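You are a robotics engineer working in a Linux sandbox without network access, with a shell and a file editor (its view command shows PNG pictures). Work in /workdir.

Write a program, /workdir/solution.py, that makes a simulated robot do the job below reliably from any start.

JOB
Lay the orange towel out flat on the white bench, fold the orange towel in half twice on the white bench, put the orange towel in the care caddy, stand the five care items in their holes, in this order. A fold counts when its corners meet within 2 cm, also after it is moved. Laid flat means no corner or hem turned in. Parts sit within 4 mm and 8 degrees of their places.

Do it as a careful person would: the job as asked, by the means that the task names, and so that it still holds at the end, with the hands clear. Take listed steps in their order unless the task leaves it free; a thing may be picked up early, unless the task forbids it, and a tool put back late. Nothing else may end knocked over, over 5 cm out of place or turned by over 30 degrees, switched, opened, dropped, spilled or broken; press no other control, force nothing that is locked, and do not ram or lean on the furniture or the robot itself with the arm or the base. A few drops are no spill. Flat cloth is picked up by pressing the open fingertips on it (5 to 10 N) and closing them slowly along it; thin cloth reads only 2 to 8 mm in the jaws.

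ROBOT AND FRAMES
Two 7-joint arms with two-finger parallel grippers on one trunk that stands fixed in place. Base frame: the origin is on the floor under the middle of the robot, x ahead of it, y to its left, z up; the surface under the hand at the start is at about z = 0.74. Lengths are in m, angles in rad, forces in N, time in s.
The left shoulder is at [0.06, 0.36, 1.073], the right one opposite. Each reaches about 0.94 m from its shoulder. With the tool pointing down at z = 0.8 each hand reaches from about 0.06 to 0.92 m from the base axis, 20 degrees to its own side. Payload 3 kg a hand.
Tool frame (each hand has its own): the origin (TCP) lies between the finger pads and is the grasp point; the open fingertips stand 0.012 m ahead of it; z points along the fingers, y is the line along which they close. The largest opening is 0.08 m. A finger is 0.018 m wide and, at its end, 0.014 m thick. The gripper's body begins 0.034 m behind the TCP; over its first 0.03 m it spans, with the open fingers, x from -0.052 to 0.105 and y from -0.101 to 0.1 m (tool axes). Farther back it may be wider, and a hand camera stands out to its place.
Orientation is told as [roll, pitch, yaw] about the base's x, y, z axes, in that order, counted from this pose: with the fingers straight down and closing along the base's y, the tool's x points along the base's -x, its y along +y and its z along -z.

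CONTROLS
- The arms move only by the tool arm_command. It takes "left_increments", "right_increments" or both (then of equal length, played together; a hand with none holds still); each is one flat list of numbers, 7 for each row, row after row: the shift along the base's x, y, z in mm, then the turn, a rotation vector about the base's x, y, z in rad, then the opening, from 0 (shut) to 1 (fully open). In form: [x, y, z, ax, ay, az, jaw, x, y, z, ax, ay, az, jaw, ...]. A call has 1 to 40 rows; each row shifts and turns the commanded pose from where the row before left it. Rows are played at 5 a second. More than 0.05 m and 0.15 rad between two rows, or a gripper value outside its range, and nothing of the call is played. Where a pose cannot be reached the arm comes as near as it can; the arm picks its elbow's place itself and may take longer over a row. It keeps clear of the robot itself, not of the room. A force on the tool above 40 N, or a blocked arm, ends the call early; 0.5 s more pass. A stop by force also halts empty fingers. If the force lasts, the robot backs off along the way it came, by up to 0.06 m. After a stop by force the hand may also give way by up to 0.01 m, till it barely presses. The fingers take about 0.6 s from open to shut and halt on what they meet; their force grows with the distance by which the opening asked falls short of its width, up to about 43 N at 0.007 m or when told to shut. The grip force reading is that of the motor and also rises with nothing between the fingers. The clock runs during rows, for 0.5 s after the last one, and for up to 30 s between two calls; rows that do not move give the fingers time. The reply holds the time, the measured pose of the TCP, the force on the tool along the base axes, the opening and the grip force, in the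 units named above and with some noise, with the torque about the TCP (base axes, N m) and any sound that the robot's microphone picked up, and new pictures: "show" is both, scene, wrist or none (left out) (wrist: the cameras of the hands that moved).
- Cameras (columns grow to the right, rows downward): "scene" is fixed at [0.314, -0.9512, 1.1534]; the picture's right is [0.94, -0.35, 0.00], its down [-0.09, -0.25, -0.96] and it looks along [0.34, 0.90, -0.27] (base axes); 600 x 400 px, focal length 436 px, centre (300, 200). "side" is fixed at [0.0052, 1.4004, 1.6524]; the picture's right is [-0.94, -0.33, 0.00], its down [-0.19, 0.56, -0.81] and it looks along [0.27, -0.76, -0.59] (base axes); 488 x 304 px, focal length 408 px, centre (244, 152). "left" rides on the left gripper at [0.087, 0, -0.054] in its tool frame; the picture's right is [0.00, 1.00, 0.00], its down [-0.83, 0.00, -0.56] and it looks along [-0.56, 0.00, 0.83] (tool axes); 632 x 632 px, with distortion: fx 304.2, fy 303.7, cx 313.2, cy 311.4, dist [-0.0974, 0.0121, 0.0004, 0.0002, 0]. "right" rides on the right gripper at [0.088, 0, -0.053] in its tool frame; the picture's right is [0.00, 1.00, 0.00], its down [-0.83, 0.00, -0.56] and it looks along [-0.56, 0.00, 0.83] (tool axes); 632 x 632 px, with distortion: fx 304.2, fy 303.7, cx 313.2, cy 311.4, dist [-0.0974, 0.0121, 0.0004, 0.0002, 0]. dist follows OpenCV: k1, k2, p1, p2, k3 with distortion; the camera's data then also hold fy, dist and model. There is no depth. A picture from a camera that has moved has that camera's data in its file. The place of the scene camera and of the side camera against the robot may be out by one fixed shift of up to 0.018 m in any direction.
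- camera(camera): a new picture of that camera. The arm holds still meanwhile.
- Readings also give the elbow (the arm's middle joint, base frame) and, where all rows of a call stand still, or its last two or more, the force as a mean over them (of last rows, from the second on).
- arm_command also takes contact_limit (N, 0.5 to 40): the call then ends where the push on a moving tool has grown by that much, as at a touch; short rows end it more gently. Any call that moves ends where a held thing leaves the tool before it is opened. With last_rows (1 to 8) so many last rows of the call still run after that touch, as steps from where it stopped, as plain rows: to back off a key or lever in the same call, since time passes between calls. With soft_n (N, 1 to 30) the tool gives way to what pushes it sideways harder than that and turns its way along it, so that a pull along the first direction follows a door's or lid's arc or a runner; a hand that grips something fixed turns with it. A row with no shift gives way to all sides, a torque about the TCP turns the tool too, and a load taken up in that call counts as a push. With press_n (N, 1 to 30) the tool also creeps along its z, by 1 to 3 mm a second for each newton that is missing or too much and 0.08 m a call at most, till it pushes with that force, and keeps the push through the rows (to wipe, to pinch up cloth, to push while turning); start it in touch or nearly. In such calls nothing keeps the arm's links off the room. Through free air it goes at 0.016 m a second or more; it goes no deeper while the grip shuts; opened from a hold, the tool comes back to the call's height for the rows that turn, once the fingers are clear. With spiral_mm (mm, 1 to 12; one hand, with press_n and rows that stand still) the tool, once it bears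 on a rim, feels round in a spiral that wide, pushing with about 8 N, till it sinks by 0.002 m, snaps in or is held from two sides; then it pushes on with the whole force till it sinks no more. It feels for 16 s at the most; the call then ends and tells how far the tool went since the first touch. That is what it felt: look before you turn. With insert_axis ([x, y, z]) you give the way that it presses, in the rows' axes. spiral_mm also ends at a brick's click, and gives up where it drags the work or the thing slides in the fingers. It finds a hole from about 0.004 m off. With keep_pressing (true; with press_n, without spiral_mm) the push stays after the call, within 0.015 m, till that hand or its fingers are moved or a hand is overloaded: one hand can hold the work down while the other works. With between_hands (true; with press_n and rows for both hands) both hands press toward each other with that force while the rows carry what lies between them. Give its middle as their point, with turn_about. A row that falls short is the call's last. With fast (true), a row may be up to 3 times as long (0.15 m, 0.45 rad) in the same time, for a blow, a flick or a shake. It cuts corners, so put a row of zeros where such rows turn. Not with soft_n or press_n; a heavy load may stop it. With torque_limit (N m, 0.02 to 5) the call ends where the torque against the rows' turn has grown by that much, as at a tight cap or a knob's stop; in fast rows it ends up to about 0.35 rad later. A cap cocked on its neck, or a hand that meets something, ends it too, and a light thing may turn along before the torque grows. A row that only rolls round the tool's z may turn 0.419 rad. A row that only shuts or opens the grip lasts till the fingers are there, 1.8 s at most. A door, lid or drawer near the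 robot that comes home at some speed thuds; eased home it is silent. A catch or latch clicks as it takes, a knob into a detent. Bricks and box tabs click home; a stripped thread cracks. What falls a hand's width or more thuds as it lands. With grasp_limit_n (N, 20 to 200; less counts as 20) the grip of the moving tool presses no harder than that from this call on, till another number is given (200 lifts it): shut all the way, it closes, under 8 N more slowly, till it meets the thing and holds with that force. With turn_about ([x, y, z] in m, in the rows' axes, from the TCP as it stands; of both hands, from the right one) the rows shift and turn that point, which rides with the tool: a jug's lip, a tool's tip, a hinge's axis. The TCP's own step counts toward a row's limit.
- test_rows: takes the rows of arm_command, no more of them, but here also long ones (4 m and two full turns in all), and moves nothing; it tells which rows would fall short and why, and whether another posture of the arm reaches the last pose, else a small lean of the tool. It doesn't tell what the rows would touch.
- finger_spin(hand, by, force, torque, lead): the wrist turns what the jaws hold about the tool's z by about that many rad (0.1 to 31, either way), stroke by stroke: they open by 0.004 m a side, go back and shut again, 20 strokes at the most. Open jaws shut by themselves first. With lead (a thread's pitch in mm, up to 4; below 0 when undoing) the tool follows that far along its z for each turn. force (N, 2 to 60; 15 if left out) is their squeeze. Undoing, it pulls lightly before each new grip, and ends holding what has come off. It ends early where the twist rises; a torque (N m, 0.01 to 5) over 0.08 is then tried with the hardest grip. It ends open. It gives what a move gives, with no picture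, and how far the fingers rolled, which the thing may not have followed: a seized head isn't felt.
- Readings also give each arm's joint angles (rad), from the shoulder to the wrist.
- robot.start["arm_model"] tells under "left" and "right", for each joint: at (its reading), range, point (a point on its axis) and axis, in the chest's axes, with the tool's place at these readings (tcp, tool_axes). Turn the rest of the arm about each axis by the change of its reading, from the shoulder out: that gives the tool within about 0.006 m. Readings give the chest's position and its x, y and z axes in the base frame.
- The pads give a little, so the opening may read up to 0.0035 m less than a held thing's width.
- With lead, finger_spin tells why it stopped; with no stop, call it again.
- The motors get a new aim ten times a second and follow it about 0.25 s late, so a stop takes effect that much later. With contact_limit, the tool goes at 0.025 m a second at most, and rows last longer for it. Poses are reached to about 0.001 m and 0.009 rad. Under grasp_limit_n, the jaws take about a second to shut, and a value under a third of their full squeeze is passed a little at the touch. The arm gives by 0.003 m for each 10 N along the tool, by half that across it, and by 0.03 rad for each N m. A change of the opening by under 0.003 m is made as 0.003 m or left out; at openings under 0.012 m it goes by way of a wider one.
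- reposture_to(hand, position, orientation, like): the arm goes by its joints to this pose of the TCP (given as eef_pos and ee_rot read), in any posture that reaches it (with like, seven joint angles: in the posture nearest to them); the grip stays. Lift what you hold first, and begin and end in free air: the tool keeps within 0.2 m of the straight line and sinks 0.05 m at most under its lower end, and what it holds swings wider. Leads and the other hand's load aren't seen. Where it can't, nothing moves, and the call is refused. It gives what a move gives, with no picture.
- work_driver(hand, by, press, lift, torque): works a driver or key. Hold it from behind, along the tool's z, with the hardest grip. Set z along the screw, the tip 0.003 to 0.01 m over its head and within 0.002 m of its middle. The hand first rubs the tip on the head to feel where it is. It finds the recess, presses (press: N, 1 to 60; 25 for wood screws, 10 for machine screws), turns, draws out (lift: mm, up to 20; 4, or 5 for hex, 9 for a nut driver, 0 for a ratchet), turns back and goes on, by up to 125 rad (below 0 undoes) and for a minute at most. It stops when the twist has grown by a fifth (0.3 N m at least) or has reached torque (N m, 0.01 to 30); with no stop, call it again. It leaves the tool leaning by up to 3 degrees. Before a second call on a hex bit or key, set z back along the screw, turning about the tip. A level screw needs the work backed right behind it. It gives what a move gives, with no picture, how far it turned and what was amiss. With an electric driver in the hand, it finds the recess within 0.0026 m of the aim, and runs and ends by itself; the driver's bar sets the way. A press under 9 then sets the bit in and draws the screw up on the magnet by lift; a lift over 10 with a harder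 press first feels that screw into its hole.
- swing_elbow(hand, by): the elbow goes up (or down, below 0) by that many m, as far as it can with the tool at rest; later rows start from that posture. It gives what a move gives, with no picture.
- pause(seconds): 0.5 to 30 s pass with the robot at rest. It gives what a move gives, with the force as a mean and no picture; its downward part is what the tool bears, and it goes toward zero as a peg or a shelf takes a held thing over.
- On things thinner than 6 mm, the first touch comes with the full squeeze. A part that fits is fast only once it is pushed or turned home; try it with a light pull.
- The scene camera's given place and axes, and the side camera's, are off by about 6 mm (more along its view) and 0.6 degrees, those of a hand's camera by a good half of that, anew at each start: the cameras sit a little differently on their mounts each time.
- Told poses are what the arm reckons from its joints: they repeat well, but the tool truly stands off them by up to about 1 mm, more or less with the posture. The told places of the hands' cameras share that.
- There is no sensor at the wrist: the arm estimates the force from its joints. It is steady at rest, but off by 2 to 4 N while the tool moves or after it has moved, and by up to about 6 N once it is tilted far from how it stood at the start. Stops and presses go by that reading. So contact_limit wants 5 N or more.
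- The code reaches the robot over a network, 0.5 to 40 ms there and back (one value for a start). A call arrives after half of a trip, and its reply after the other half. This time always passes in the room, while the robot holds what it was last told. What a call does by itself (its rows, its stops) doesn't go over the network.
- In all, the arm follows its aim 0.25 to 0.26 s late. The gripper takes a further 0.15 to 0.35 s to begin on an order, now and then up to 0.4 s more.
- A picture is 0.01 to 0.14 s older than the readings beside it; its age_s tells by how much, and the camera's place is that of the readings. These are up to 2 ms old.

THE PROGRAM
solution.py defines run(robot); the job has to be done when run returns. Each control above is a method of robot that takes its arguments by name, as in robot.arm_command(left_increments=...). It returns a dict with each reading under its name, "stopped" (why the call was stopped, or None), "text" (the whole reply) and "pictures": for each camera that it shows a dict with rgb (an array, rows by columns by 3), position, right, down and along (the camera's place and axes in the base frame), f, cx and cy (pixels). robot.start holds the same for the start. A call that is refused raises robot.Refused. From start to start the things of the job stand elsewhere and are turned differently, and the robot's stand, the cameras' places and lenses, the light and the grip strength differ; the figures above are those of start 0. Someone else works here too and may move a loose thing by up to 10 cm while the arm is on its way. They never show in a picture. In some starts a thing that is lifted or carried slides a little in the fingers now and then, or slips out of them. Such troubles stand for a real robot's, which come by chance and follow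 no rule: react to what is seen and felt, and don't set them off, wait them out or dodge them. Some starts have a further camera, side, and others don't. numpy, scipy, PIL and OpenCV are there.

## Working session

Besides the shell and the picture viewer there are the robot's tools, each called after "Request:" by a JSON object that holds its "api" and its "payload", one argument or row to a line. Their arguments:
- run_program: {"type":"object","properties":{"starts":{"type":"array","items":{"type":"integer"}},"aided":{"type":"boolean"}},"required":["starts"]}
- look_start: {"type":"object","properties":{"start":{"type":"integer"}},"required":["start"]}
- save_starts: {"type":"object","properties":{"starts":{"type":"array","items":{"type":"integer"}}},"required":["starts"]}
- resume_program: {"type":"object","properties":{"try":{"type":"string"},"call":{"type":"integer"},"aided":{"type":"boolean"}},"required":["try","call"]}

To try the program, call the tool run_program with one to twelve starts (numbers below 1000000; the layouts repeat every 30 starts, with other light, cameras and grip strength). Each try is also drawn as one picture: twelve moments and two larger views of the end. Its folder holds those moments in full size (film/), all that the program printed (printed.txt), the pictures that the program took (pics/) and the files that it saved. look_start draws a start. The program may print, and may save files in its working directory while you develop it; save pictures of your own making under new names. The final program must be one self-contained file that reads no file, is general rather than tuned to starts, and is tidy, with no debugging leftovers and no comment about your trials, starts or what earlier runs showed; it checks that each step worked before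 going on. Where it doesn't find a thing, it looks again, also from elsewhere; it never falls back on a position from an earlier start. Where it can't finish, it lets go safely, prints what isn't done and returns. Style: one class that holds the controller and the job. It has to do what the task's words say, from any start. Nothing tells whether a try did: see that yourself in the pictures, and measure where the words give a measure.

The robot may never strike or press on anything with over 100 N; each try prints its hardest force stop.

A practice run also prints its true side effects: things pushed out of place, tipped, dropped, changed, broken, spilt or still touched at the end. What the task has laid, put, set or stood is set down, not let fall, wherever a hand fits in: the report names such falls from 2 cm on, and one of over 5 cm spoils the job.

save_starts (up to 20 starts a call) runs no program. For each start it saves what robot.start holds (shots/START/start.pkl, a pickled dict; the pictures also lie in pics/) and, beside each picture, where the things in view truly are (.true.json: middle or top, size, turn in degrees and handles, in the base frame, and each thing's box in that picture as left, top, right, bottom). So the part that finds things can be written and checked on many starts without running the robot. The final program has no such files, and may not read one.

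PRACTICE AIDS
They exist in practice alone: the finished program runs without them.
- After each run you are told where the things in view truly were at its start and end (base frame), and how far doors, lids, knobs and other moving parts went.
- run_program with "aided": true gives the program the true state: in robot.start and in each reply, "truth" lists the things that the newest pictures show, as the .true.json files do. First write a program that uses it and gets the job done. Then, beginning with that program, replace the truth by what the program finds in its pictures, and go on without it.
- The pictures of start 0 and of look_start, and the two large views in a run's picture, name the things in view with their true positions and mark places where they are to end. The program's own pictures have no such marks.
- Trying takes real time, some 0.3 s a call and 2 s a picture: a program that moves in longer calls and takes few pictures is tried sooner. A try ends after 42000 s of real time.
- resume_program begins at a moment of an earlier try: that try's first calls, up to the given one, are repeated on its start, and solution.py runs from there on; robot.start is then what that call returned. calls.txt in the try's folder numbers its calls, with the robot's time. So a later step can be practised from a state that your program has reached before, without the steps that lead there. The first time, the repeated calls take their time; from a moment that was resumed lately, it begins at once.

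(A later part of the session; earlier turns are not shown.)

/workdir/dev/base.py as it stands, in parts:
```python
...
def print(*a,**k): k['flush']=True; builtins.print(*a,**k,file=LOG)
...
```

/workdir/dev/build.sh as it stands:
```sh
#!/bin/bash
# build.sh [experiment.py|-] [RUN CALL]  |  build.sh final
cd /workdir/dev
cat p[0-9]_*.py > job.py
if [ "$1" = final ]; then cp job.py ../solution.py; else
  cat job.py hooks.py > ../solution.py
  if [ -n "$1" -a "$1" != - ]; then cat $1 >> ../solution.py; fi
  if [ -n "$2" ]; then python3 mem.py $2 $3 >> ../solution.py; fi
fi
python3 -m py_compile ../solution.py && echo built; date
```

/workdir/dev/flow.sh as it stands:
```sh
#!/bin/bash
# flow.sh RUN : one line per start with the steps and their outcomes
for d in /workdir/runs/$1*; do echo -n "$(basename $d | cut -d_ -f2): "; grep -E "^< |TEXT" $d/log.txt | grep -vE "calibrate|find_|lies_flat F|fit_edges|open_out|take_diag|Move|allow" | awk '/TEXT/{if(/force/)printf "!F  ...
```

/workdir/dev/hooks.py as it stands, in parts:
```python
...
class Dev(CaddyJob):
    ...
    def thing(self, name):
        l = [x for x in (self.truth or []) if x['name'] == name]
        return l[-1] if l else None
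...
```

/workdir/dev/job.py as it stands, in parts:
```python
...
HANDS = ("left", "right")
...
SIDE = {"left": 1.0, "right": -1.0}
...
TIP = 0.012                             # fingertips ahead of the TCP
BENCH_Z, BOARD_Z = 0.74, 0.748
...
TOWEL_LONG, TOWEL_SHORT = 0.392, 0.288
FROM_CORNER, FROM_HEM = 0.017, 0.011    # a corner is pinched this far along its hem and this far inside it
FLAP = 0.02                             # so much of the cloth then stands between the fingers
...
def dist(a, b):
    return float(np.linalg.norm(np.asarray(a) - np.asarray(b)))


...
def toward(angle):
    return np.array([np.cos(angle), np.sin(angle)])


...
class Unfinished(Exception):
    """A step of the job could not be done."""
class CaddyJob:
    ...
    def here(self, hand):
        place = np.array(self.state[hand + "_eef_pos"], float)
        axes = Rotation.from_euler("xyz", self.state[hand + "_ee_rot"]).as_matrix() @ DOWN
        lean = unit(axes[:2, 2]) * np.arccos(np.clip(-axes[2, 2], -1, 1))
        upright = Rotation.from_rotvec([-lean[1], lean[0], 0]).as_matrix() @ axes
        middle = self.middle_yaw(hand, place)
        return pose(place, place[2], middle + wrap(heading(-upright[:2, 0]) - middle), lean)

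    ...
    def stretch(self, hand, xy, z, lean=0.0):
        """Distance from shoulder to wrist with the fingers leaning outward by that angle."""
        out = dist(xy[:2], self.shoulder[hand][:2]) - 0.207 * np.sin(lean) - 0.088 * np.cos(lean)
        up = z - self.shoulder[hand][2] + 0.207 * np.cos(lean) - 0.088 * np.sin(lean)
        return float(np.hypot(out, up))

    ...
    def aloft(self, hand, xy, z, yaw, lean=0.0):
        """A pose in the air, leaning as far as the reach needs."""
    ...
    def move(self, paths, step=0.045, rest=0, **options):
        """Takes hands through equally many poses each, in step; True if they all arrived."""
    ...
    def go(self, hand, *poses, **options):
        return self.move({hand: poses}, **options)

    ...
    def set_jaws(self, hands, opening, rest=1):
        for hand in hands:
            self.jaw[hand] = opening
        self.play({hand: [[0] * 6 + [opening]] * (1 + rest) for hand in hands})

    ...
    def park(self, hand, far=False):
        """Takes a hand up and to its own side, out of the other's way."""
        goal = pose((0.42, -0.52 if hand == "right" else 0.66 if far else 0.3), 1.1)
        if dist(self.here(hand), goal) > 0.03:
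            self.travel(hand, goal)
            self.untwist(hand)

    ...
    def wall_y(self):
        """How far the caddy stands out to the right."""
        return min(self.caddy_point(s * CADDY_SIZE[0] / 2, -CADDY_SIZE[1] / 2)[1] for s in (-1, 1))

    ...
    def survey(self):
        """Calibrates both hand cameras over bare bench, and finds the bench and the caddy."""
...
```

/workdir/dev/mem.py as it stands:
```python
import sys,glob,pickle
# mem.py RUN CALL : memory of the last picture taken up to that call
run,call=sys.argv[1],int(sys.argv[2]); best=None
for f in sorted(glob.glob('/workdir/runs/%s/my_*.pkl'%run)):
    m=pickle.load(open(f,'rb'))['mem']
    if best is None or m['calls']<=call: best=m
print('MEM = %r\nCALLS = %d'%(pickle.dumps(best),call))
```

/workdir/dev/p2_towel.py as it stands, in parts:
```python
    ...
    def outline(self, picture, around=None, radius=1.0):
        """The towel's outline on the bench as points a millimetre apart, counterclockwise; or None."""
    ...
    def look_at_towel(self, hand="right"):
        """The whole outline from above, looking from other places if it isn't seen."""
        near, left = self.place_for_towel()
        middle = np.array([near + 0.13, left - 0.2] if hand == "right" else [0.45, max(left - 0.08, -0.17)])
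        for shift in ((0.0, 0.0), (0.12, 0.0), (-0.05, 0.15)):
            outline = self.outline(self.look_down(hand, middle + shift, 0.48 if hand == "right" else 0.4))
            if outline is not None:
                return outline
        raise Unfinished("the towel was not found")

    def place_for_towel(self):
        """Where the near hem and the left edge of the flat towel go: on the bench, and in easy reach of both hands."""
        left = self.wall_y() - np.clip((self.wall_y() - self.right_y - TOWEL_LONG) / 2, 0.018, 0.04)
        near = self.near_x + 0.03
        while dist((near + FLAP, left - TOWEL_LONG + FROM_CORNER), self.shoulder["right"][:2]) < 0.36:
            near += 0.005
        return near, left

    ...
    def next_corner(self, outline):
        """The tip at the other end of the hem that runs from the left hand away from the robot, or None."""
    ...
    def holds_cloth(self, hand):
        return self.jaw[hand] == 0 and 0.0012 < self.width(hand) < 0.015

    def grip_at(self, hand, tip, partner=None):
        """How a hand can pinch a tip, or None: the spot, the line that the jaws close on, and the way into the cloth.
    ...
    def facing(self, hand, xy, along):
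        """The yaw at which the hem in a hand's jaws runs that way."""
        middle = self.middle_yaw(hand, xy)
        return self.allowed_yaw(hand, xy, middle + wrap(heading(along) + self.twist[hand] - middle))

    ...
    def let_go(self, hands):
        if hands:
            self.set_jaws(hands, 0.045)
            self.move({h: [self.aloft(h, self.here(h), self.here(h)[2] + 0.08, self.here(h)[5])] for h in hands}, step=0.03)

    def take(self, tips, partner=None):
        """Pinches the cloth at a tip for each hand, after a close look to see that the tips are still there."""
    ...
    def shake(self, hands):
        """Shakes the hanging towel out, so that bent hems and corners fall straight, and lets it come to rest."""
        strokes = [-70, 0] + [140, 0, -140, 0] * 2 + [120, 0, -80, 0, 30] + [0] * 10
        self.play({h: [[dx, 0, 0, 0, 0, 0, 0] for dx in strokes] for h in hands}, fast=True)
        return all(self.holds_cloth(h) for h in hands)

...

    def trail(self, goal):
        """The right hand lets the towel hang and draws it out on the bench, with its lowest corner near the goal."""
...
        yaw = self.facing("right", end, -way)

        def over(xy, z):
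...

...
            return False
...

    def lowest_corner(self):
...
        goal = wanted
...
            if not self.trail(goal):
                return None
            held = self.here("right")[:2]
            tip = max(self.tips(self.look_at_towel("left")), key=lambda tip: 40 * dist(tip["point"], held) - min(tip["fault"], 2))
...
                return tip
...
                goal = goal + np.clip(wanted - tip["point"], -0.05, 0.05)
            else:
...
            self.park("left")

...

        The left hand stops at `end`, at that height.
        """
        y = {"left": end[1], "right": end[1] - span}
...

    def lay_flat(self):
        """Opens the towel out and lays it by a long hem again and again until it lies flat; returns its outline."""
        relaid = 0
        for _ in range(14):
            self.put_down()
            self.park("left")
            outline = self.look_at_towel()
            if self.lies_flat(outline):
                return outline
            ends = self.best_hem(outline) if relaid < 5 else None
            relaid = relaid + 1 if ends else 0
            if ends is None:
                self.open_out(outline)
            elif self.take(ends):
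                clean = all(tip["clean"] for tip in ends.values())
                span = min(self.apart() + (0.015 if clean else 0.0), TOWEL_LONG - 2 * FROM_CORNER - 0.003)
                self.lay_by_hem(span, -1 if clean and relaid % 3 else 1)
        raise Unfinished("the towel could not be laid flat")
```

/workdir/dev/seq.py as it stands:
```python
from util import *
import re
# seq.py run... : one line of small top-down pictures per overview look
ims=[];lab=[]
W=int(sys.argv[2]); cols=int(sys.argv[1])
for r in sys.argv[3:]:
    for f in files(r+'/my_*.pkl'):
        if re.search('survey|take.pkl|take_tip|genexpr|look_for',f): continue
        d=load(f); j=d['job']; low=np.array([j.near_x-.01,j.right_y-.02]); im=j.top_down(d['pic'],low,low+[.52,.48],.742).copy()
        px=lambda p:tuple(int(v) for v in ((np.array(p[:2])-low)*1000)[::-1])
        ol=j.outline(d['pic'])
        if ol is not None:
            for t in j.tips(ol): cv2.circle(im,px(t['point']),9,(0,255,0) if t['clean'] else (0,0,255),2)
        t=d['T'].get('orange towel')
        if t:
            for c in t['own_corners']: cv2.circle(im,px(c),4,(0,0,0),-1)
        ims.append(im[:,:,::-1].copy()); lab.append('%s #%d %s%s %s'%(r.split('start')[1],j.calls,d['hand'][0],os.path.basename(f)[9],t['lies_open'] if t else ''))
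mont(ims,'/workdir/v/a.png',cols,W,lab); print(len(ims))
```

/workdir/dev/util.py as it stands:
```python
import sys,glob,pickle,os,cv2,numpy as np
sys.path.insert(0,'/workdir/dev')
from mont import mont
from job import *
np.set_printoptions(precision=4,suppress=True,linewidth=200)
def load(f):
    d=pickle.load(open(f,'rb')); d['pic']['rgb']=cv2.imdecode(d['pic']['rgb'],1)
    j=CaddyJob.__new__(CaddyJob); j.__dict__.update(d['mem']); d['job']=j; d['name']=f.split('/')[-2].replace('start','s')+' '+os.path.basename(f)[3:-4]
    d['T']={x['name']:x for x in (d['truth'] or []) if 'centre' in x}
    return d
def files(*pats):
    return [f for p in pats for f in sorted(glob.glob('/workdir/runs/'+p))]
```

View /workdir/v/a.png

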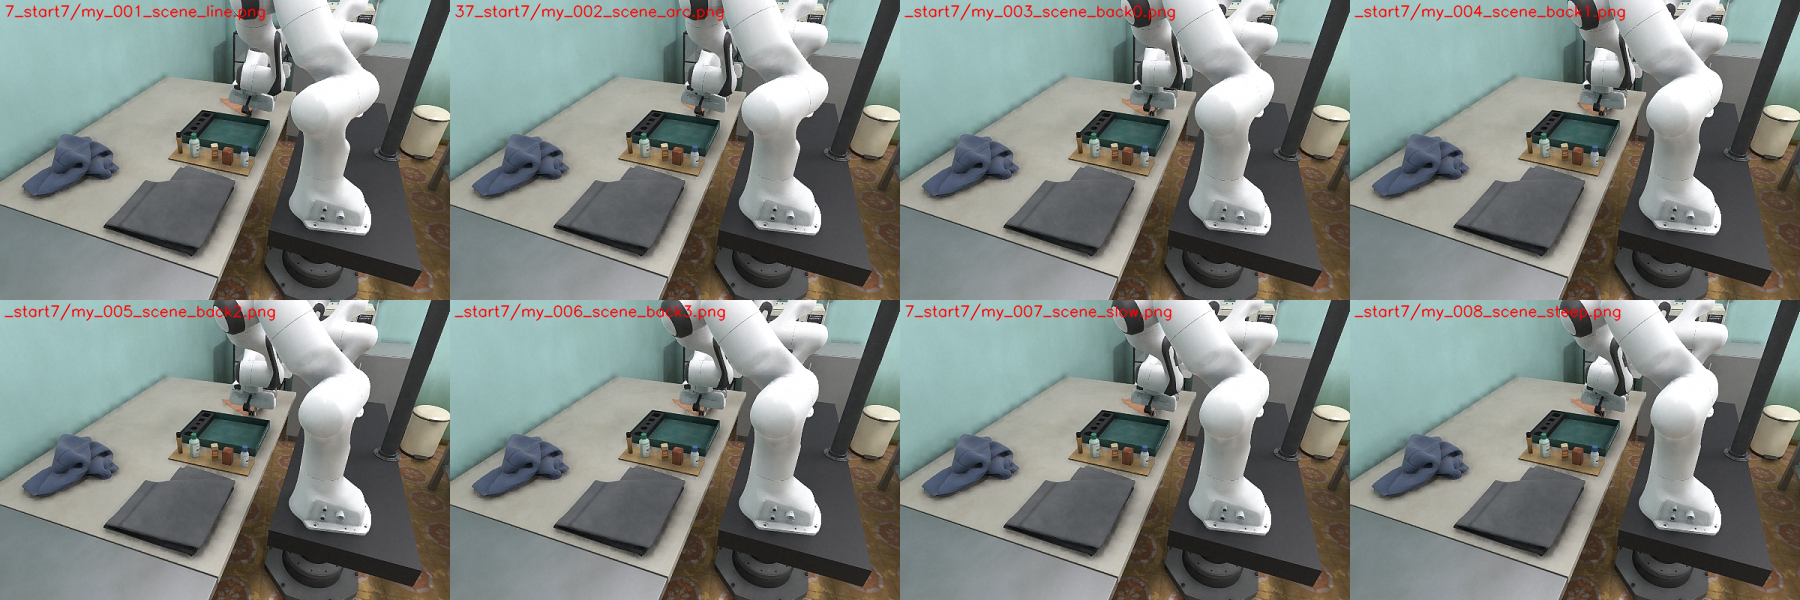

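```bash
cd /workdir/dev; python3 - <<'EOF'
import re
s=open('p2_towel.py').read()
a=s.index('    def trail(self, goal):'); b=s.index('    def lay_flat(self):')
new='''    def trail(self, goal):
        """The right hand lets the towel hang and draws it out on the bench, with its lowest corner near the goal."""
        length, way = np.hypot(TOWEL_LONG, TOWEL_SHORT) - FLAP, toward(-1.2)
        end = goal + (length - 0.02) * way
        yaw = self.facing("right", end, -way)

        def over(xy, z):
            return self.aloft("right", xy, BENCH_Z + z, yaw)

        if not (self.go("right", self.aloft("right", self.here("right"), BENCH_Z + 0.4, self.here("right")[5]),
                        over(goal + (0.06, -0.1), length + 0.09)) and self.shake(["right"])):
            return False
        self.go("right", over(goal - 0.06 * way, length + 0.05), step=0.02, rest=4)
        return self.go("right", over(goal - 0.04 * way, length), over(goal + 0.04 * way, length - 0.05), over(end, 0.04),
                       step=0.025) and self.holds_cloth("right")

    def lowest_corner(self):
        """Trails the held towel until the corner that hung lowest lies bare; None if the towel was lost."""
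        wanted = np.array([max(self.near_x + 0.12, 0.42), self.wall_y() - 0.12])
        goal = wanted
        for again in (True, False):
            if not self.trail(goal):
                return None
            held = self.here("right")[:2]
            tip = max(self.tips(self.look_at_towel("left")), key=lambda tip: 40 * dist(tip["point"], held) - min(tip["fault"], 2))
            if not again or dist(tip["point"], held) < 0.39 or (tip["fault"] < 2.5 and self.grip_at("left", tip, held)):
                return tip
            if tip["fault"] < 2.5:
                goal = goal + np.clip(wanted - tip["point"], -0.05, 0.05)
            else:
                self.twist["right"] += np.pi
            self.park("left")

    def spread(self, span, hang, end, way, height=0.03):
        """Both hands lift the towel `span` apart so that it hangs by `hang`, shake it out and draw it along x.

        The left hand stops at `end`, at that height.
        """
        y = {"left": end[1], "right": end[1] - span}
        start = max(end[0] - way * (hang - height + 0.09), 0.29)
        while self.stretch("left", (start, y["left"]), BENCH_Z + hang + 0.05, 0.7) > 0.69:
            start -= 0.005

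        def carry(*points, **options):
            return self.move({h: [self.aloft(h, (x, y[h]), BENCH_Z + z, self.facing(h, (end[0], y[h]), (0, -SIDE[h])))
                                  for x, z in points] for h in HANDS}, **options)

        self.move({h: [self.aloft(h, self.here(h), BENCH_Z + 0.15, self.here(h)[5])] for h in HANDS})
        if not (carry((0.47, hang + 0.14)) and self.shake(HANDS)):
            return False
        carry((start, hang + 0.05), step=0.03, rest=6)
        return carry((start, hang + 0.015), (start + 0.06 * way, hang - 0.012), (end[0] - 0.02 * way, height + 0.005),
                     (end[0], height), step=0.02) and all(self.holds_cloth(h) for h in HANDS)

    def sweep_off(self, hands, way, height=0.006):
        """Opens the hands just over the bench and brushes the hem that stood between their fingers down flat."""
        at = {h: self.here(h) for h in hands}
        self.move({h: [self.aloft(h, at[h], BENCH_Z + TIP + height, at[h][5])] for h in hands}, step=0.02)
        self.set_jaws(hands, 0.022)
        self.move({h: [self.aloft(h, at[h][:2] + 0.04 * np.asarray(way), BENCH_Z + TIP + z, at[h][5])
                       for z in (height, 0.08)] for h in hands}, step=0.012)

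    def lay_by_hem(self, span, way):
        near, left = self.place_for_towel()
        end = (near + (FLAP if way < 0 else TOWEL_SHORT - FLAP), left - FROM_CORNER)
        if self.spread(span, TOWEL_SHORT - FLAP, end, way):
            self.sweep_off(HANDS, (way, 0))

    def apart(self):
        return dist(self.here("left")[:3], self.here("right")[:3])

    def free_right_hand(self):
        """The right hand lets go of its corner over the bench."""
        at = self.here("right")
        if at[1] < self.right_y + 0.01:
            self.go("right", self.aloft("right", (at[0], self.right_y + 0.03), at[2], at[5]), step=0.03)
        self.let_go(["right"])

    def take_diagonal(self, outline):
        """From any heap: what hangs lowest is a corner, and what hangs lowest from a corner is the opposite one."""
        middle = outline.mean(0)
        tips = [tip for tip in self.tips(outline) if self.grip_at("right", tip)]
        tips.sort(key=lambda tip: min(tip["fault"], 3) - 15 * dist(tip["point"], middle))
        first = next((tip for tip in tips[:2] if self.take({"right": tip})), None)
        if first is None:
            return False
        for least in (0.425 if first["clean"] else 0.44, 0.4, 0.36):
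            tip = self.lowest_corner()
            if tip is None:
                return False
            held = self.here("right")[:2]
            if dist(tip["point"], held) > least and self.grip_at("left", tip, held):
                return self.take({"left": tip}, held)
            self.free_right_hand()
            self.park("left")
            if not self.take({"right": tip}, held):
                return False
        return False

    def open_out(self, outline):
        """Spreads the towel by a diagonal, which bares a short hem, then by that, which bares a long hem, then by that."""
        near, left = self.place_for_towel()
        if not (self.take_diagonal(outline) and self.spread(min(self.apart() - 0.01, 0.43), 0.228, (near - 0.02, left - 0.02), -1)):
            return
        for by_short_hem in (True, False):
            self.free_right_hand()
            tip = self.next_corner(self.look_at_towel())
            if tip is None or not self.take({"right": tip}, self.here("left")[:2]):
                return
            if not by_short_hem or self.apart() > 0.31:
                self.lay_by_hem(min(self.apart(), TOWEL_LONG - 2 * FROM_CORNER), 1)
                return
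            end = (max(self.near_x + 0.02, 0.33), max(left - 0.07, -0.23))
            if not self.spread(self.apart(), TOWEL_LONG - FLAP, end, -1, 0.08):
                return

'''
s=s[:a]+new+s[b:]
s=s.replace('[0.45, left - 0.08])','[0.45, max(left - 0.08, -0.17)])')
open('p2_towel.py','w').write(s)
EOF
cat > e16.py <<'EOF'
def experiment(job):
    job.survey()
    n = [0]; orig = Dev.look_at_towel
    def limited(self, *a):
        if self.state['time_s'] > 450: raise Unfinished('time')
        return orig(self, *a)
    Dev.look_at_towel = limited
    job.lay_flat()
    print('FLAT at', job.state['time_s'], job.thing('orange towel')['lies_open'])
EOF
./build.sh e16.py
```

```text
built
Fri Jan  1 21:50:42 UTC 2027
```

Request:
{"api": "run_program", "payload": {
  "starts": [2,3,7,13,18,20,22,25],
  "aided": true
}}

```text
start 2: the program ran to its end; ended at 487 s after 197 calls; force stops 3, the hardest at 71 N; side effects: orange towel is still touched; picture: runs/038_start2/film.png
truly, at the start (base frame, m): orange towel middle [0.547, -0.396, 0.761], its own corners [[0.556, -0.505, 0.747], [0.524, -0.436, 0.741], [0.602, -0.331, 0.771], [0.499, -0.419, 0.741]], 24% lying open; white bench top [0.69, -0.021, 0.74], turned 90.0 degrees; care caddy top [0.465, -0.046, 0.744], turned 90.0 degrees; green solution bottle middle [0.542, 0.149, 0.794], turned -90.0 degrees; mini whitener bottle middle [0.356, 0.149, 0.788], turned -90.0 degrees; round dauber brush middle [0.602, 0.149, 0.79], turned -90.0 degrees; suede eraser middle [0.491, 0.152, 0.779], turned -153.0 degrees; cedar block middle [0.416, 0.149, 0.775], turned -90.0 degrees; stock board middle [0.48, 0.149, 0.744], turned -90.0 degrees; care caddy middle [0.495, -0.046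, 0.758], turned -90.0 degrees; folded grey shorts middle [0.486, 0.379, 0.764], turned -89.0 degrees; folded black shorts middle [0.478, 0.376, 0.748], turned -91.0 degrees; blue work shorts middle [0.912, 0.333, 0.768], its own corners (two of the hem, then the upper outer ends) [[0.957, 0.286, 0.741], [0.944, 0.395, 0.741], [0.962, 0.384, 0.764], [1.0, 0.332, 0.743]], the middle of its top edge [0.919, 0.423, 0.776], 24% lying open
truly, at the end (base frame, m): orange towel middle [0.498, -0.505, 0.751], its own corners [[0.588, -0.713, 0.767], [0.557, -0.496, 0.741], [0.402, -0.372, 0.741], [0.387, -0.393, 0.758]], 34% lying open; white bench top [0.69, -0.021, 0.74], turned 90.0 degrees; care caddy top [0.465, -0.046, 0.744], turned 90.0 degrees; green solution bottle middle [0.542, 0.149, 0.794], turned -90.0 degrees; mini whitener bottle middle [0.356, 0.149, 0.788], turned -90.0 degrees; round dauber brush middle [0.602, 0.149, 0.79], turned -90.0 degrees; suede eraser middle [0.491, 0.152, 0.779], turned -153.0 degrees; cedar block middle [0.416, 0.149, 0.775], turned -90.0 degrees; folded grey shorts middle [0.486, 0.379, 0.764], turned -89.0 degrees; folded black shorts middle [0.478, 0.376, 0.748], turned -91.0 degrees; stock board middle [0.48, 0.149, 0.744], turned -90.0 degrees
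<run_path>.Unfinished: time

start 3: the program ran to its end; ended at 75 s after 40 calls; force stops 0; side effects: orange towel on the floor; picture: runs/038_start3/film.png
truly, at the start (base frame, m): orange towel middle [0.416, -0.301, 0.764], its own corners [[0.49, -0.395, 0.753], [0.424, -0.368, 0.742], [0.441, -0.169, 0.741], [0.397, -0.345, 0.741]], 18% lying open; white bench top [0.64, 0.029, 0.74], turned 90.0 degrees; care caddy top [0.415, 0.004, 0.744], turned 90.0 degrees; green solution bottle middle [0.492, 0.199, 0.794], turned -90.0 degrees; mini whitener bottle middle [0.306, 0.199, 0.788], turned -90.0 degrees; round dauber brush middle [0.552, 0.199, 0.79], turned -90.0 degrees; suede eraser middle [0.441, 0.197, 0.779], turned 171.0 degrees; cedar block middle [0.366, 0.199, 0.775], turned -90.0 degrees; stock board middle [0.43, 0.199, 0.744], turned -90.0 degrees; care caddy middle [0.445, 0.004, 0.758], turned -90.0 degrees; folded grey shorts middle [0.436, 0.429, 0.764], turned -89.0 degrees
truly, at the end (base frame, m): orange towel middle [0.498, -0.587, 0.019], its own corners [[0.407, -0.605, 0.006], [0.39, -0.518, 0.001], [0.485, -0.675, 0.001], [0.644, -0.573, 0.03]], 23% lying open; white bench top [0.64, 0.029, 0.74], turned 90.0 degrees; care caddy top [0.415, 0.004, 0.744], turned 90.0 degrees; green solution bottle middle [0.492, 0.199, 0.794], turned -90.0 degrees; mini whitener bottle middle [0.306, 0.199, 0.788], turned -90.0 degrees; round dauber brush middle [0.552, 0.199, 0.79], turned -90.0 degrees; suede eraser middle [0.441, 0.197, 0.779], turned 171.0 degrees; cedar block middle [0.366, 0.199, 0.775], turned -90.0 degrees; folded grey shorts middle [0.436, 0.429, 0.764], turned -89.0 degrees; stock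 board middle [0.43, 0.199, 0.744], turned -90.0 degrees; folded black shorts middle [0.428, 0.426, 0.748], turned -91.0 degrees
<run_path>.Unfinished: the towel was not found

start 7: the program ran to its end; ended at 266 s after 113 calls; force stops 0; side effects: orange towel on the floor; picture: runs/038_start7/film.png
truly, at the start (base frame, m): orange towel middle [0.521, -0.251, 0.764], its own corners [[0.569, -0.359, 0.744], [0.511, -0.312, 0.741], [0.572, -0.198, 0.745], [0.501, -0.292, 0.741]], 19% lying open; white bench top [0.64, 0.079, 0.74], turned 90.0 degrees; care caddy top [0.415, 0.054, 0.744], turned 90.0 degrees; green solution bottle middle [0.492, 0.249, 0.794], turned -90.0 degrees; mini whitener bottle middle [0.306, 0.249, 0.788], turned -90.0 degrees; round dauber brush middle [0.552, 0.249, 0.79], turned -90.0 degrees; suede eraser middle [0.416, 0.247, 0.779], turned 123.0 degrees; cedar block middle [0.366, 0.249, 0.775], turned -90.0 degrees; stock board middle [0.43, 0.249, 0.744], turned -90.0 degrees; care caddy middle [0.445, 0.054, 0.758], turned -90.0 degrees; folded grey shorts middle [0.436, 0.479, 0.764], turned -89.0 degrees; folded black shorts middle [0.428, 0.476, 0.748], turned -91.0 degrees
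truly, at the end (base frame, m): orange towel middle [0.555, -0.583, 0.015], its own corners [[0.446, -0.654, 0.001], [0.506, -0.687, 0.001], [0.517, -0.566, 0.007], [0.584, -0.56, 0.031]], 23% lying open; white bench top [0.64, 0.079, 0.74], turned 90.0 degrees; care caddy top [0.415, 0.054, 0.744], turned 90.0 degrees; green solution bottle middle [0.492, 0.249, 0.794], turned -90.0 degrees; mini whitener bottle middle [0.306, 0.249, 0.788], turned -90.0 degrees; round dauber brush middle [0.552, 0.249, 0.79], turned -90.0 degrees; suede eraser middle [0.416, 0.247, 0.779], turned 123.0 degrees; cedar block middle [0.366, 0.249, 0.775], turned -90.0 degrees; stock board middle [0.43, 0.249, 0.744], turned -90.0 degrees; folded grey shorts middle [0.436, 0.479, 0.764], turned -89.0 degrees; folded black shorts middle [0.428, 0.476, 0.748], turned -91.0 degrees; care caddy middle [0.445, 0.054, 0.758], turned -90.0 degrees
<run_path>.Unfinished: the towel was not found

start 13: the program ran to its end; ended at 149 s after 72 calls; force stops 0; side effects: orange towel on the floor; picture: runs/038_start13/film.png
truly, at the start (base frame, m): orange towel middle [0.525, -0.383, 0.76], its own corners [[0.595, -0.49, 0.743], [0.531, -0.451, 0.741], [0.456, -0.201, 0.741], [0.512, -0.395, 0.741]], 28% lying open; white bench top [0.64, -0.021, 0.74], turned 90.0 degrees; care caddy top [0.415, -0.046, 0.744], turned 90.0 degrees; green solution bottle middle [0.492, 0.149, 0.794], turned -90.0 degrees; mini whitener bottle middle [0.285, 0.151, 0.788], turned 26.0 degrees; round dauber brush middle [0.552, 0.149, 0.79], turned -90.0 degrees; suede eraser middle [0.428, 0.149, 0.779], turned -90.0 degrees; cedar block middle [0.366, 0.149, 0.775], turned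 -90.0 degrees; stock board middle [0.43, 0.149, 0.744], turned -90.0 degrees; care caddy middle [0.445, -0.046, 0.758], turned -90.0 degrees; folded grey shorts middle [0.436, 0.379, 0.764], turned -89.0 degrees; blue work shorts middle [0.862, 0.333, 0.768], its own corners (two of the hem, then the upper outer ends) [[0.907, 0.286, 0.741], [0.894, 0.394, 0.741], [0.912, 0.384, 0.764], [0.95, 0.332, 0.743]], the middle of its top edge [0.869, 0.423, 0.776], 24% lying open; folded black shorts middle [0.428, 0.376, 0.748], turned -91.0 degrees
truly, at the end (base frame, m): orange towel middle [0.537, -0.655, 0.022], its own corners [[0.492, -0.612, 0.001], [0.481, -0.685, 0.044], [0.616, -0.672, 0.003], [0.405, -0.675, 0.007]], 17% lying open; white bench top [0.64, -0.021, 0.74], turned 90.0 degrees; care caddy top [0.415, -0.046, 0.744], turned 90.0 degrees; green solution bottle middle [0.492, 0.149, 0.794], turned -90.0 degrees; mini whitener bottle middle [0.285, 0.151, 0.788], turned 26.0 degrees; round dauber brush middle [0.552, 0.149, 0.79], turned -90.0 degrees; suede eraser middle [0.428, 0.149, 0.779], turned -90.0 degrees; cedar block middle [0.366, 0.149, 0.775], turned -90.0 degrees; folded grey shorts middle [0.436, 0.379, 0.764], turned -89.0 degrees; folded black shorts middle [0.428, 0.376, 0.748], turned -91.0 degrees; stock board middle [0.43, 0.149, 0.744], turned -90.0 degrees
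<run_path>.Unfinished: the towel was not found

start 18: the program ran to its end; ended at 214 s after 89 calls; force stops 0; side effects: orange towel is still touched; picture: runs/038_start18/film.png
truly, at the start (base frame, m): orange towel middle [0.589, -0.186, 0.759], its own corners [[0.625, -0.29, 0.741], [0.578, -0.236, 0.741], [0.672, -0.149, 0.755], [0.528, -0.164, 0.741]], 23% lying open; white bench top [0.69, 0.179, 0.74], turned 90.0 degrees; care caddy top [0.465, 0.154, 0.744], turned 90.0 degrees; green solution bottle middle [0.542, 0.349, 0.794], turned -90.0 degrees; mini whitener bottle middle [0.356, 0.349, 0.788], turned -90.0 degrees; round dauber brush middle [0.602, 0.349, 0.79], turned -90.0 degrees; suede eraser middle [0.478, 0.349, 0.779], turned -90.0 degrees; cedar block middle [0.416, 0.349, 0.775], turned -90.0 degrees; stock board middle [0.48, 0.349, 0.744], turned -90.0 degrees; care caddy middle [0.495, 0.154, 0.758], turned -90.0 degrees; folded grey shorts middle [0.486, 0.579, 0.764], turned -89.0 degrees; folded black shorts middle [0.478, 0.576, 0.748], turned -91.0 degrees
truly, at the end (base frame, m): orange towel middle [0.581, -0.504, 0.661], its own corners [[0.593, -0.433, 0.536], [0.529, -0.513, 0.62], [0.597, -0.529, 0.56], [0.599, -0.545, 0.531]], 13% lying open; white bench top [0.69, 0.179, 0.74], turned 90.0 degrees; care caddy top [0.465, 0.154, 0.744], turned 90.0 degrees; green solution bottle middle [0.542, 0.349, 0.794], turned -90.0 degrees; mini whitener bottle middle [0.356, 0.349, 0.788], turned -90.0 degrees; round dauber brush middle [0.602, 0.349, 0.79], turned -90.0 degrees; suede eraser middle [0.478, 0.349, 0.779], turned -90.0 degrees; cedar block middle [0.416, 0.349, 0.775],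 turned -90.0 degrees; care caddy middle [0.495, 0.154, 0.758], turned -90.0 degrees
<run_path>.Unfinished: the towel was not found

start 20: the program ran to its end; ended at 459 s after 175 calls; force stops 1, the hardest at 54 N; side effects: orange towel is still touched; picture: runs/038_start20/film.png
truly, at the start (base frame, m): orange towel middle [0.641, -0.362, 0.764], its own corners [[0.681, -0.466, 0.746], [0.619, -0.394, 0.741], [0.705, -0.286, 0.763], [0.61, -0.406, 0.741]], 19% lying open; white bench top [0.74, 0.029, 0.74], turned 90.0 degrees; care caddy top [0.515, 0.004, 0.744], turned 90.0 degrees; green solution bottle middle [0.592, 0.199, 0.794], turned -90.0 degrees; mini whitener bottle middle [0.406, 0.199, 0.788], turned -90.0 degrees; round dauber brush middle [0.652, 0.199, 0.79], turned -90.0 degrees; suede eraser middle [0.528, 0.199, 0.779], turned -90.0 degrees; cedar block middle [0.466, 0.199, 0.775], turned -90.0 degrees; stock board middle [0.53, 0.199, 0.744], turned -90.0 degrees; care caddy middle [0.545, 0.004, 0.758], turned -90.0 degrees; folded grey shorts middle [0.536, 0.429, 0.764], turned -89.0 degrees; folded black shorts middle [0.528, 0.426, 0.748], turned -91.0 degrees
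truly, at the end (base frame, m): orange towel middle [0.571, -0.432, 0.747], its own corners [[0.577, -0.191, 0.746], [0.546, -0.297, 0.745], [0.63, -0.662, 0.767], [0.486, -0.514, 0.741]], 46% lying open; white bench top [0.74, 0.029, 0.74], turned 90.0 degrees; care caddy top [0.515, 0.004, 0.744], turned 90.0 degrees; green solution bottle middle [0.592, 0.199, 0.794], turned -90.0 degrees; mini whitener bottle middle [0.406, 0.199, 0.788], turned -90.0 degrees; round dauber brush middle [0.652, 0.199, 0.79], turned -90.0 degrees; suede eraser middle [0.528, 0.199, 0.779], turned -90.0 degrees; cedar block middle [0.466, 0.199, 0.775], turned -90.0 degrees; folded grey shorts middle [0.536, 0.429, 0.764], turned -89.0 degrees; stock board middle [0.53, 0.199, 0.744], turned -90.0 degrees; folded black shorts middle [0.528, 0.426, 0.748], turned -91.0 degrees
<run_path>.Unfinished: time

start 22: the program ran to its end; ended at 210 s after 90 calls; force stops 0; side effects: orange towel on the floor; picture: runs/038_start22/film.png
truly, at the start (base frame, m): orange towel middle [0.566, -0.249, 0.761], its own corners [[0.637, -0.334, 0.748], [0.563, -0.308, 0.741], [0.583, -0.108, 0.741], [0.554, -0.282, 0.741]], 19% lying open; white bench top [0.69, 0.129, 0.74], turned 90.0 degrees; care caddy top [0.465, 0.104, 0.744], turned 90.0 degrees; green solution bottle middle [0.542, 0.299, 0.794], turned -90.0 degrees; mini whitener bottle middle [0.356, 0.299, 0.788], turned -90.0 degrees; round dauber brush middle [0.602, 0.299, 0.79], turned -90.0 degrees; suede eraser middle [0.478, 0.299, 0.779], turned -90.0 degrees; cedar block middle [0.416, 0.299, 0.775], turned -90.0 degrees; stock board middle [0.48, 0.299, 0.744], turned -90.0 degrees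; care caddy middle [0.495, 0.104, 0.758], turned -90.0 degrees; folded grey shorts middle [0.486, 0.529, 0.764], turned -89.0 degrees; folded black shorts middle [0.478, 0.526, 0.748], turned -91.0 degrees
truly, at the end (base frame, m): orange towel middle [0.557, -0.513, 0.017], its own corners [[0.586, -0.508, 0.001], [0.585, -0.44, 0.015], [0.608, -0.605, 0.001], [0.528, -0.578, 0.001]], 25% lying open; white bench top [0.69, 0.129, 0.74], turned 90.0 degrees; care caddy top [0.465, 0.104, 0.744], turned 90.0 degrees; green solution bottle middle [0.542, 0.299, 0.794], turned -90.0 degrees; mini whitener bottle middle [0.356, 0.299, 0.788], turned -90.0 degrees; round dauber brush middle [0.602, 0.299, 0.79], turned -90.0 degrees; suede eraser middle [0.478, 0.299, 0.779], turned -90.0 degrees; cedar block middle [0.416, 0.299, 0.775], turned -90.0 degrees; stock board middle [0.48, 0.299, 0.744], turned -90.0 degrees; folded grey shorts middle [0.486, 0.529, 0.764], turned -89.0 degrees; care caddy middle [0.495, 0.104, 0.758], turned -90.0 degrees; folded black shorts middle [0.478, 0.526, 0.748], turned -91.0 degrees
<run_path>.Unfinished: the towel was not found

start 25: the program ran to its end; ended at 455 s after 167 calls; force stops 0; side effects: orange towel on the floor; picture: runs/038_start25/film.png
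truly, at the start (base frame, m): orange towel middle [0.447, -0.17, 0.76], its own corners [[0.515, -0.263, 0.762], [0.46, -0.236, 0.742], [0.502, -0.021, 0.746], [0.396, -0.209, 0.741]], 20% lying open; white bench top [0.64, 0.179, 0.74], turned 90.0 degrees; care caddy top [0.415, 0.154, 0.744], turned 90.0 degrees; green solution bottle middle [0.492, 0.349, 0.794], turned -90.0 degrees; mini whitener bottle middle [0.296, 0.355, 0.788], turned 101.0 degrees; round dauber brush middle [0.552, 0.349, 0.79], turned -90.0 degrees; suede eraser middle [0.428, 0.349, 0.779], turned -90.0 degrees; cedar block middle [0.366, 0.349, 0.775], turned -90.0 degrees; stock board middle [0.43, 0.349, 0.744], turned -90.0 degrees; care caddy middle [0.445, 0.154, 0.758], turned -90.0 degrees; folded grey shorts middle [0.436, 0.579, 0.764], turned -89.0 degrees; folded black shorts middle [0.428, 0.576, 0.748], turned -91.0 degrees; blue work shorts middle [0.863, 0.533, 0.768], its own corners (two of the hem, then the upper outer ends) [[0.907, 0.486, 0.741], [0.894, 0.594, 0.741], [0.912, 0.584, 0.764], [0.95, 0.531, 0.743]], the middle of its top edge [0.869, 0.623, 0.776], 24% lying open
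truly, at the end (base frame, m): orange towel middle [0.514, -0.461, 0.016], its own corners [[0.494, -0.366, 0.001], [0.488, -0.457, 0.005], [0.525, -0.648, 0.004], [0.406, -0.482, 0.003]], 30% lying open; white bench top [0.64, 0.179, 0.74], turned 90.0 degrees; care caddy top [0.415, 0.154, 0.744], turned 90.0 degrees; green solution bottle middle [0.492, 0.349, 0.794], turned -90.0 degrees; mini whitener bottle middle [0.296, 0.355, 0.788], turned 101.0 degrees; round dauber brush middle [0.552, 0.349, 0.79], turned -90.0 degrees; suede eraser middle [0.428, 0.349, 0.779], turned -90.0 degrees; cedar block middle [0.366, 0.349, 0.775], turned -90.0 degrees; stock board middle [0.43, 0.349, 0.744], turned -90.0 degrees; care caddy middle [0.445, 0.154, 0.758], turned -90.0 degrees; folded grey shorts middle [0.436, 0.579, 0.764], turned -89.0 degrees
<run_path>.Unfinished: the towel was not found
```

```bash
cd /workdir/dev; ./flow.sh 038; python3 seq.py 9 200 038_start3 038_start7 038_start13 038_start18 038_start22
```

```text
start13: best- take#21 trail#25 take#33 spread#38 next- best- take#54 trail#58 take-#66 
start18: best- take#20 trail#24 !L take#36 trail#40 take#52 trail#56 take#68 best- take#79 trail#83 !['lefthandout 
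start2: best- take#21 trail#25 !F !F take#51 trail#55 take#63 spread#68 next+ !L take#79 spread#84 best+ take#98 spread#103 best+ !F take#118 spread#123 best+ take#137 spread#142 best+ take#156 spread#161 best+ take#176 spread#181 !L take#193 trail#197 
start20: best- !L take#21 trail#25 !L !F take-#53 best- take#61 trail#65 trail#72 take#84 trail#88 trail#95 take#107 trail#111 trail#118 !L take#133 spread#138 next+ take#149 spread#154 next- best- take#171 trail#175 
start22: best- !L take#21 trail#25 take#37 trail#41 take#53 trail#57 !['lefthandout take-#60 best- take#72 trail#76 take-#84 
start25: best- take#21 trail#25 take#37 trail#41 trail#48 take#56 spread#61 next+ take#72 spread#77 best- take#89 trail#93 trail#101 !L take#113 trail#117 trail#124 take#136 trail#140 trail#147 take#159 !['righthandout 
start3: best- !L take#21 trail#25 take-#33 
start7: best- !L take#21 trail#25 take#37 trail#41 trail#48 take#60 trail#64 take-#86 best- take#95 trail#99 take-#107 
40
```

View /workdir/v/a.png

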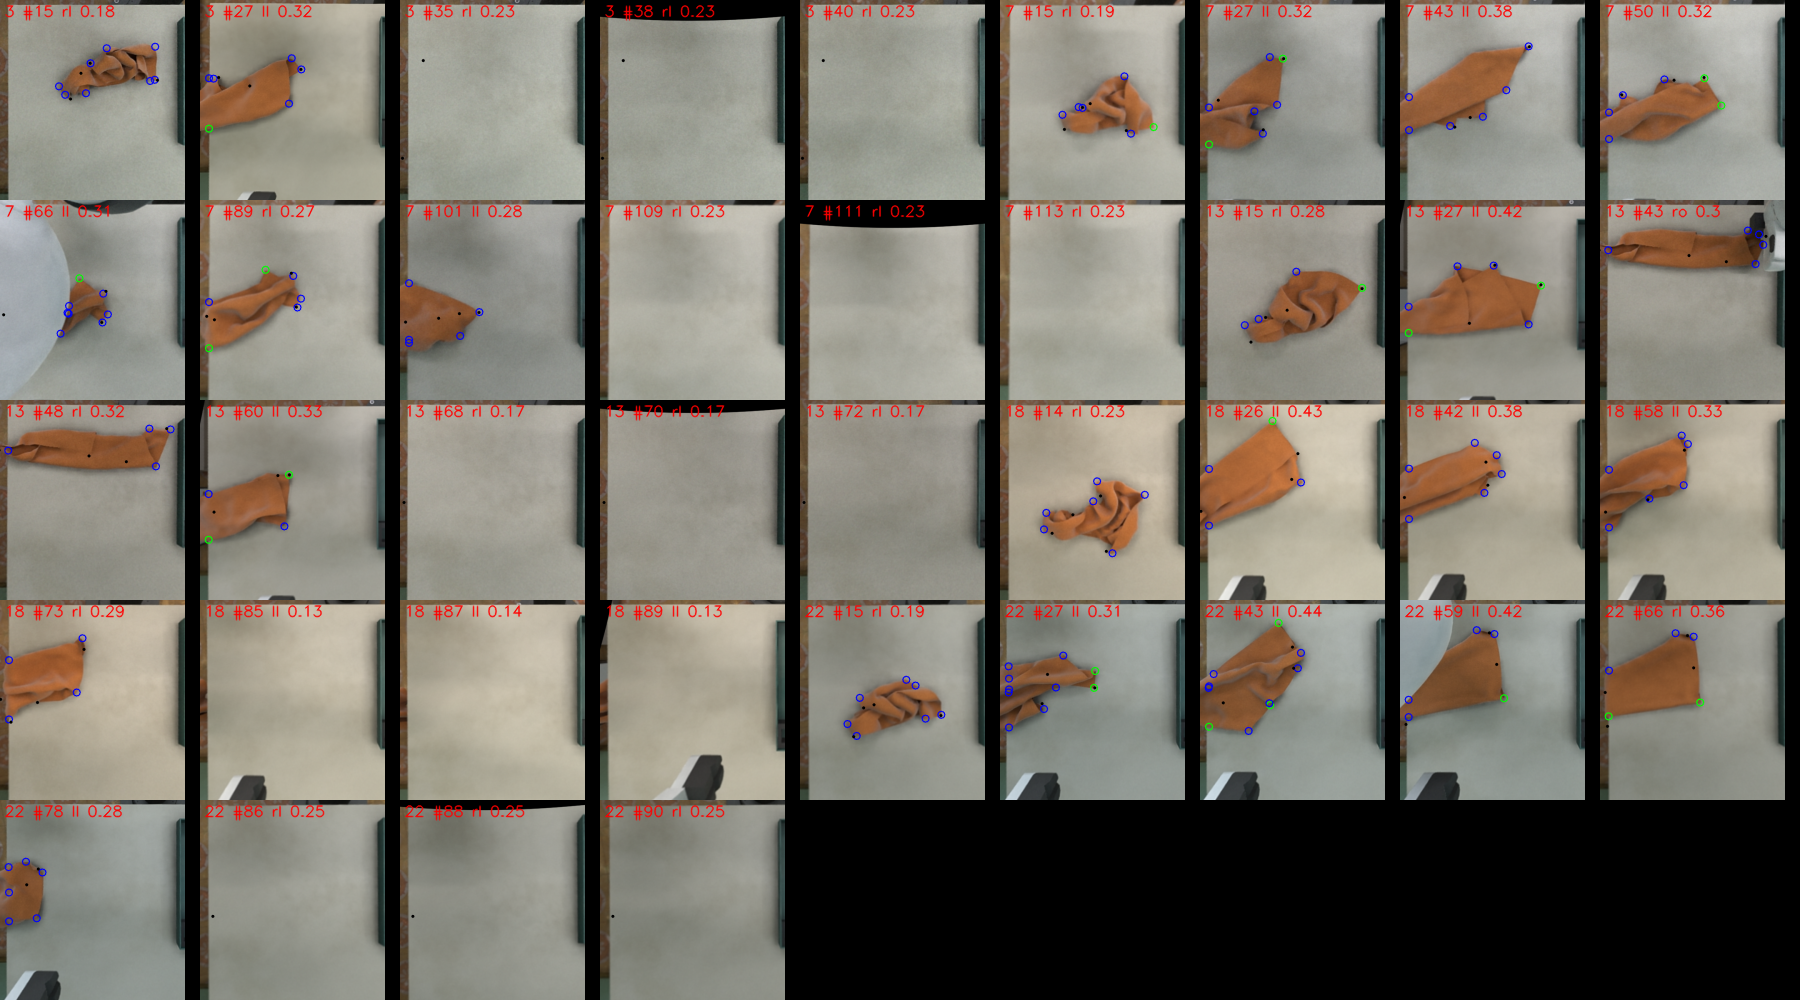

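```bash
cd /workdir/dev; python3 seq.py 9 200 038_start2 038_start20 038_start25; grep -n "def " old_p2_v1.txt old_p2_v2.txt | awk -F'def ' '{printf "%s; ", $2}' | cut -c1-2500; echo; for f in e1 e2 e3 e4 e5 e6; do echo "== $f"; head -c 700 $f.py; done
```

```text
37
outline(self, picture, around=None, radius=1.0):; tip_at(outline, index):; tips(self, outline):; look_at_towel(self):; holds_cloth(self, hand):; pinch(self, hand, spot, yaw, opening=0.04):; let_go(self, hands):; take_tip(self, hand, tip, facing, hem=None):; place_for_towel(self):; carry_over(self, tip):; put_down(self, hands):; spread(self, yaws, span, drop, way=-1, height=0.05):; crowding(self, left_xy, right_xy):; second_hold(self, outline):; open_out(self, anchor):; flat_corners(self, outline):; lay_flat(self):; promise(tip):; outline(self, picture, around=None, radius=1.0):; tip_at(outline, index):; tips(self, outline):; look_at_towel(self, hand="right"):; place_for_towel(self):; flat_corners(self, outline):; best_hem(self, outline):; holds_cloth(self, hand):; grip_at(tip, partner=None):; can_pinch(self, hand, spot, along):; facing(self, hand, xy, along):; hover(self, hand, spot, along):; pinch(self, hand, spot, opening=0.04):; let_go(self, hands):; take_tip(self, hand, tip, partner=None):; shake(self, hands):; put_down(self):; trail(self, length):; spread(self, span, drop, way=-1, height=0.035):; carry(*points, **options):; sweep_off(self, hands, way):; lay_by_hem(self, span, way):; long_hem_end(self, outline):; open_out(self, outline):; lay_flat(self):; 

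== e1
def run(robot):
    x=X(robot)
    print(type(robot.start['truth']), dir(robot))
    t=x.thing('orange towel'); c=np.array(t['own_corners']); m=np.array(t['centre'])
    x.go('right',[m[0]+.06,m[1],.92],rpy(0,0,0))
    x.cam('right','over')
    x.go('right',[m[0]+.06,m[1]+.04,.92],rpy(0,0,0))
    x.cam('right','over2')
    d=m-c[0]; d[2]=0; d/=np.linalg.norm(d)
    g=c[0]+d*.015
    yaw=np.arctan2(d[1],d[0])
    if yaw>np.pi/2: yaw-=np.pi
    x.go('right',[g[0],g[1],.80],rpy(0,0,yaw),.6)
    x.cam('right','pre')
    rep=x.go('right',[g[0],g[1],.745],contact_limit=6,v=.01)
    print(rep['text'])
    rep=x.rows({'right':[[0]*6+[j] for j in np.linspace(.55,0,8)]+[[0]*7]*3},press_n=6)
    print(== e2
def run(robot):
    x=X(robot)
    t=x.thing('orange towel'); c=np.array(t['own_corners']); m=np.array(t['centre'])
    d=m-c[0]; d[2]=0; d/=np.linalg.norm(d)
    g=c[0]+d*.02
    yaw=np.arctan2(d[1],d[0])
    if yaw>np.pi/2: yaw-=np.pi
    x.go('right',[g[0],g[1],.83],rpy(0,0,yaw),1)
    rep=x.go('right',[g[0],g[1],.745],contact_limit=5,v=.01)
    x.cam('right','down')
    rep=x.rows({'right':[[0]*6+[0]]*6})
    x.cam('right','grip')
    x.go('right',[g[0],g[1],.80],v=.01)
    x.go('right',[.5,-.2,1.25],rpy(0,0,0),hold=5)
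    x.cam('right','hang'); x.cam('scene'); x.cam('side')
    x.go('left',[.5,.15,1.1],rpy(0,-.9,-np.pi/2))
    x.cam('left','hang')
    # drag down
    x.path({'right':[([== e3
def wrap(a): return (a+np.pi)%(2*np.pi)-np.pi
def near_yaw(axis,pref):
    y=np.arctan2(axis[1],axis[0])-np.pi/2
    return pref+wrap(2*(y-pref))/2
def pinch(x,h,p,yaw,op=.04,f=7):
    x.path({h:[([p[0],p[1],.84],rpy(0,0,yaw),op/.08),([p[0],p[1],.762],None,None)]})
    j=op/.08
    x.rows({h:[[0]*6+[j]]*4+[[0]*6+[k] for k in np.linspace(j,0,5)[1:]]+[[0]*7]*2},press_n=f,tag='pinch')
    x.cam(h,'pinched')
    x.go(h,x.pos(h)+[0,0,.03],v=.008,hold=1,tag='lifted')
    return x.last[h+'_gripper_width']>.0008
def look(x,h,c,tag,z=1.08):
    sh=np.array([.06,.36 if h=='left' else -.36]); yaw=0
    x.go(h,[c[0]+.0,c[1],z],rpy(0,.3,0))
    return x.cam(h,tag)
def run(robot):
    x=X(robot)
    t=x.t== e4
def wrap(a): return (a+np.pi)%(2*np.pi)-np.pi
def near_yaw(axis,pref):
    y=np.arctan2(axis[1],axis[0])-np.pi/2
    return pref+wrap(2*(y-pref))/2
def pinch(x,h,p,yaw,op=.04,f=7,n=4):
    x.path({h:[([p[0],p[1],.84],rpy(0,0,yaw),op/.08),([p[0],p[1],.762],None,None)]})
    j=op/.08
    x.rows({h:[[0]*6+[j]]*4},press_n=f,tag='press')
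    x.rows({h:[[0]*6+[k] for k in np.linspace(j,0,n+1)[1:]]+[[0]*7]*2},press_n=f,tag='pinch')
    x.cam(h,'pinched')
    x.go(h,x.pos(h)+[0,0,.02],v=.008,hold=1,tag='lifted')
    if x.last[h+'_gripper_force']<15:
        x.note(robot_.pause(seconds=2),'pause',[h])
        x.rows({h:[[0]*7]*4},grasp_limit_n=200,tag='limit')
    return x.last[h+'_gripper_width']>.0== e5
def wrap(a): return (a+np.pi)%(2*np.pi)-np.pi
def near_yaw(axis,pref):
    y=np.arctan2(axis[1],axis[0])-np.pi/2
    return pref+wrap(2*(y-pref))/2
def trial(x,h,p,yaw,op,f,seq,name,**kw):
    print('=== TRIAL',name,op,f,seq,kw)
    x.path({h:[([p[0],p[1],.80],rpy(0,0,yaw),op/.08),([p[0],p[1],.762],None,None)]})
    j=op/.08
    x.rows({h:[[0]*6+[j]]*4+[[0]*6+[k/80] for k in seq]+[[0]*7]*2},press_n=f,tag='pinch',**kw)
    x.go(h,x.pos(h)+[0,0,.025],v=.01,hold=1,tag='lifted')
    x.cam(h,name)
    if x.last[h+'_gripper_force']<15:
        x.rows({h:[[0]*7]*4},grasp_limit_n=200,tag='limit')
    x.go(h,[p[0],p[1],.76],v=.01)
    x.go(h,j=.5,hold=1)
    x.go(h,[p[0],p[1],.80])
def run(robot):
  == e6
def experiment(j):
    j.view('scene','hang'); j.view('left','hang'); j.view('right','hang')
    j.move({h:[j.raised(h,0.06)] for h in HANDS},rest=10); j.view('scene','high')
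    for k in range(2):
        rows=[[-70,0,0,0,0,0,0],[-70,0,0,0,0,0,0],[70,0,0,0,0,0,0],[70,0,0,0,0,0,0]]*2+[[0]*7]*8
        j.play({h:[list(r) for r in rows] for h in HANDS},fast=True); j.view('scene','swung')
    rows=[[0,0,80,0,0,0,0],[0]*7,[0,0,-80,0,0,0,0],[0]*7]*3+[[0]*7]*8
    j.play({h:[list(r) for r in rows] for h in HANDS},fast=True); j.view('scene','bounced')
    j.go('right',j.here('right')+[0,-0.03,0,0,0,0],step=.01,rest=3); j.view('scene','taut')
    j.go('right',j.here('right')+[0,-0.015,0,0,0,0],step=
```

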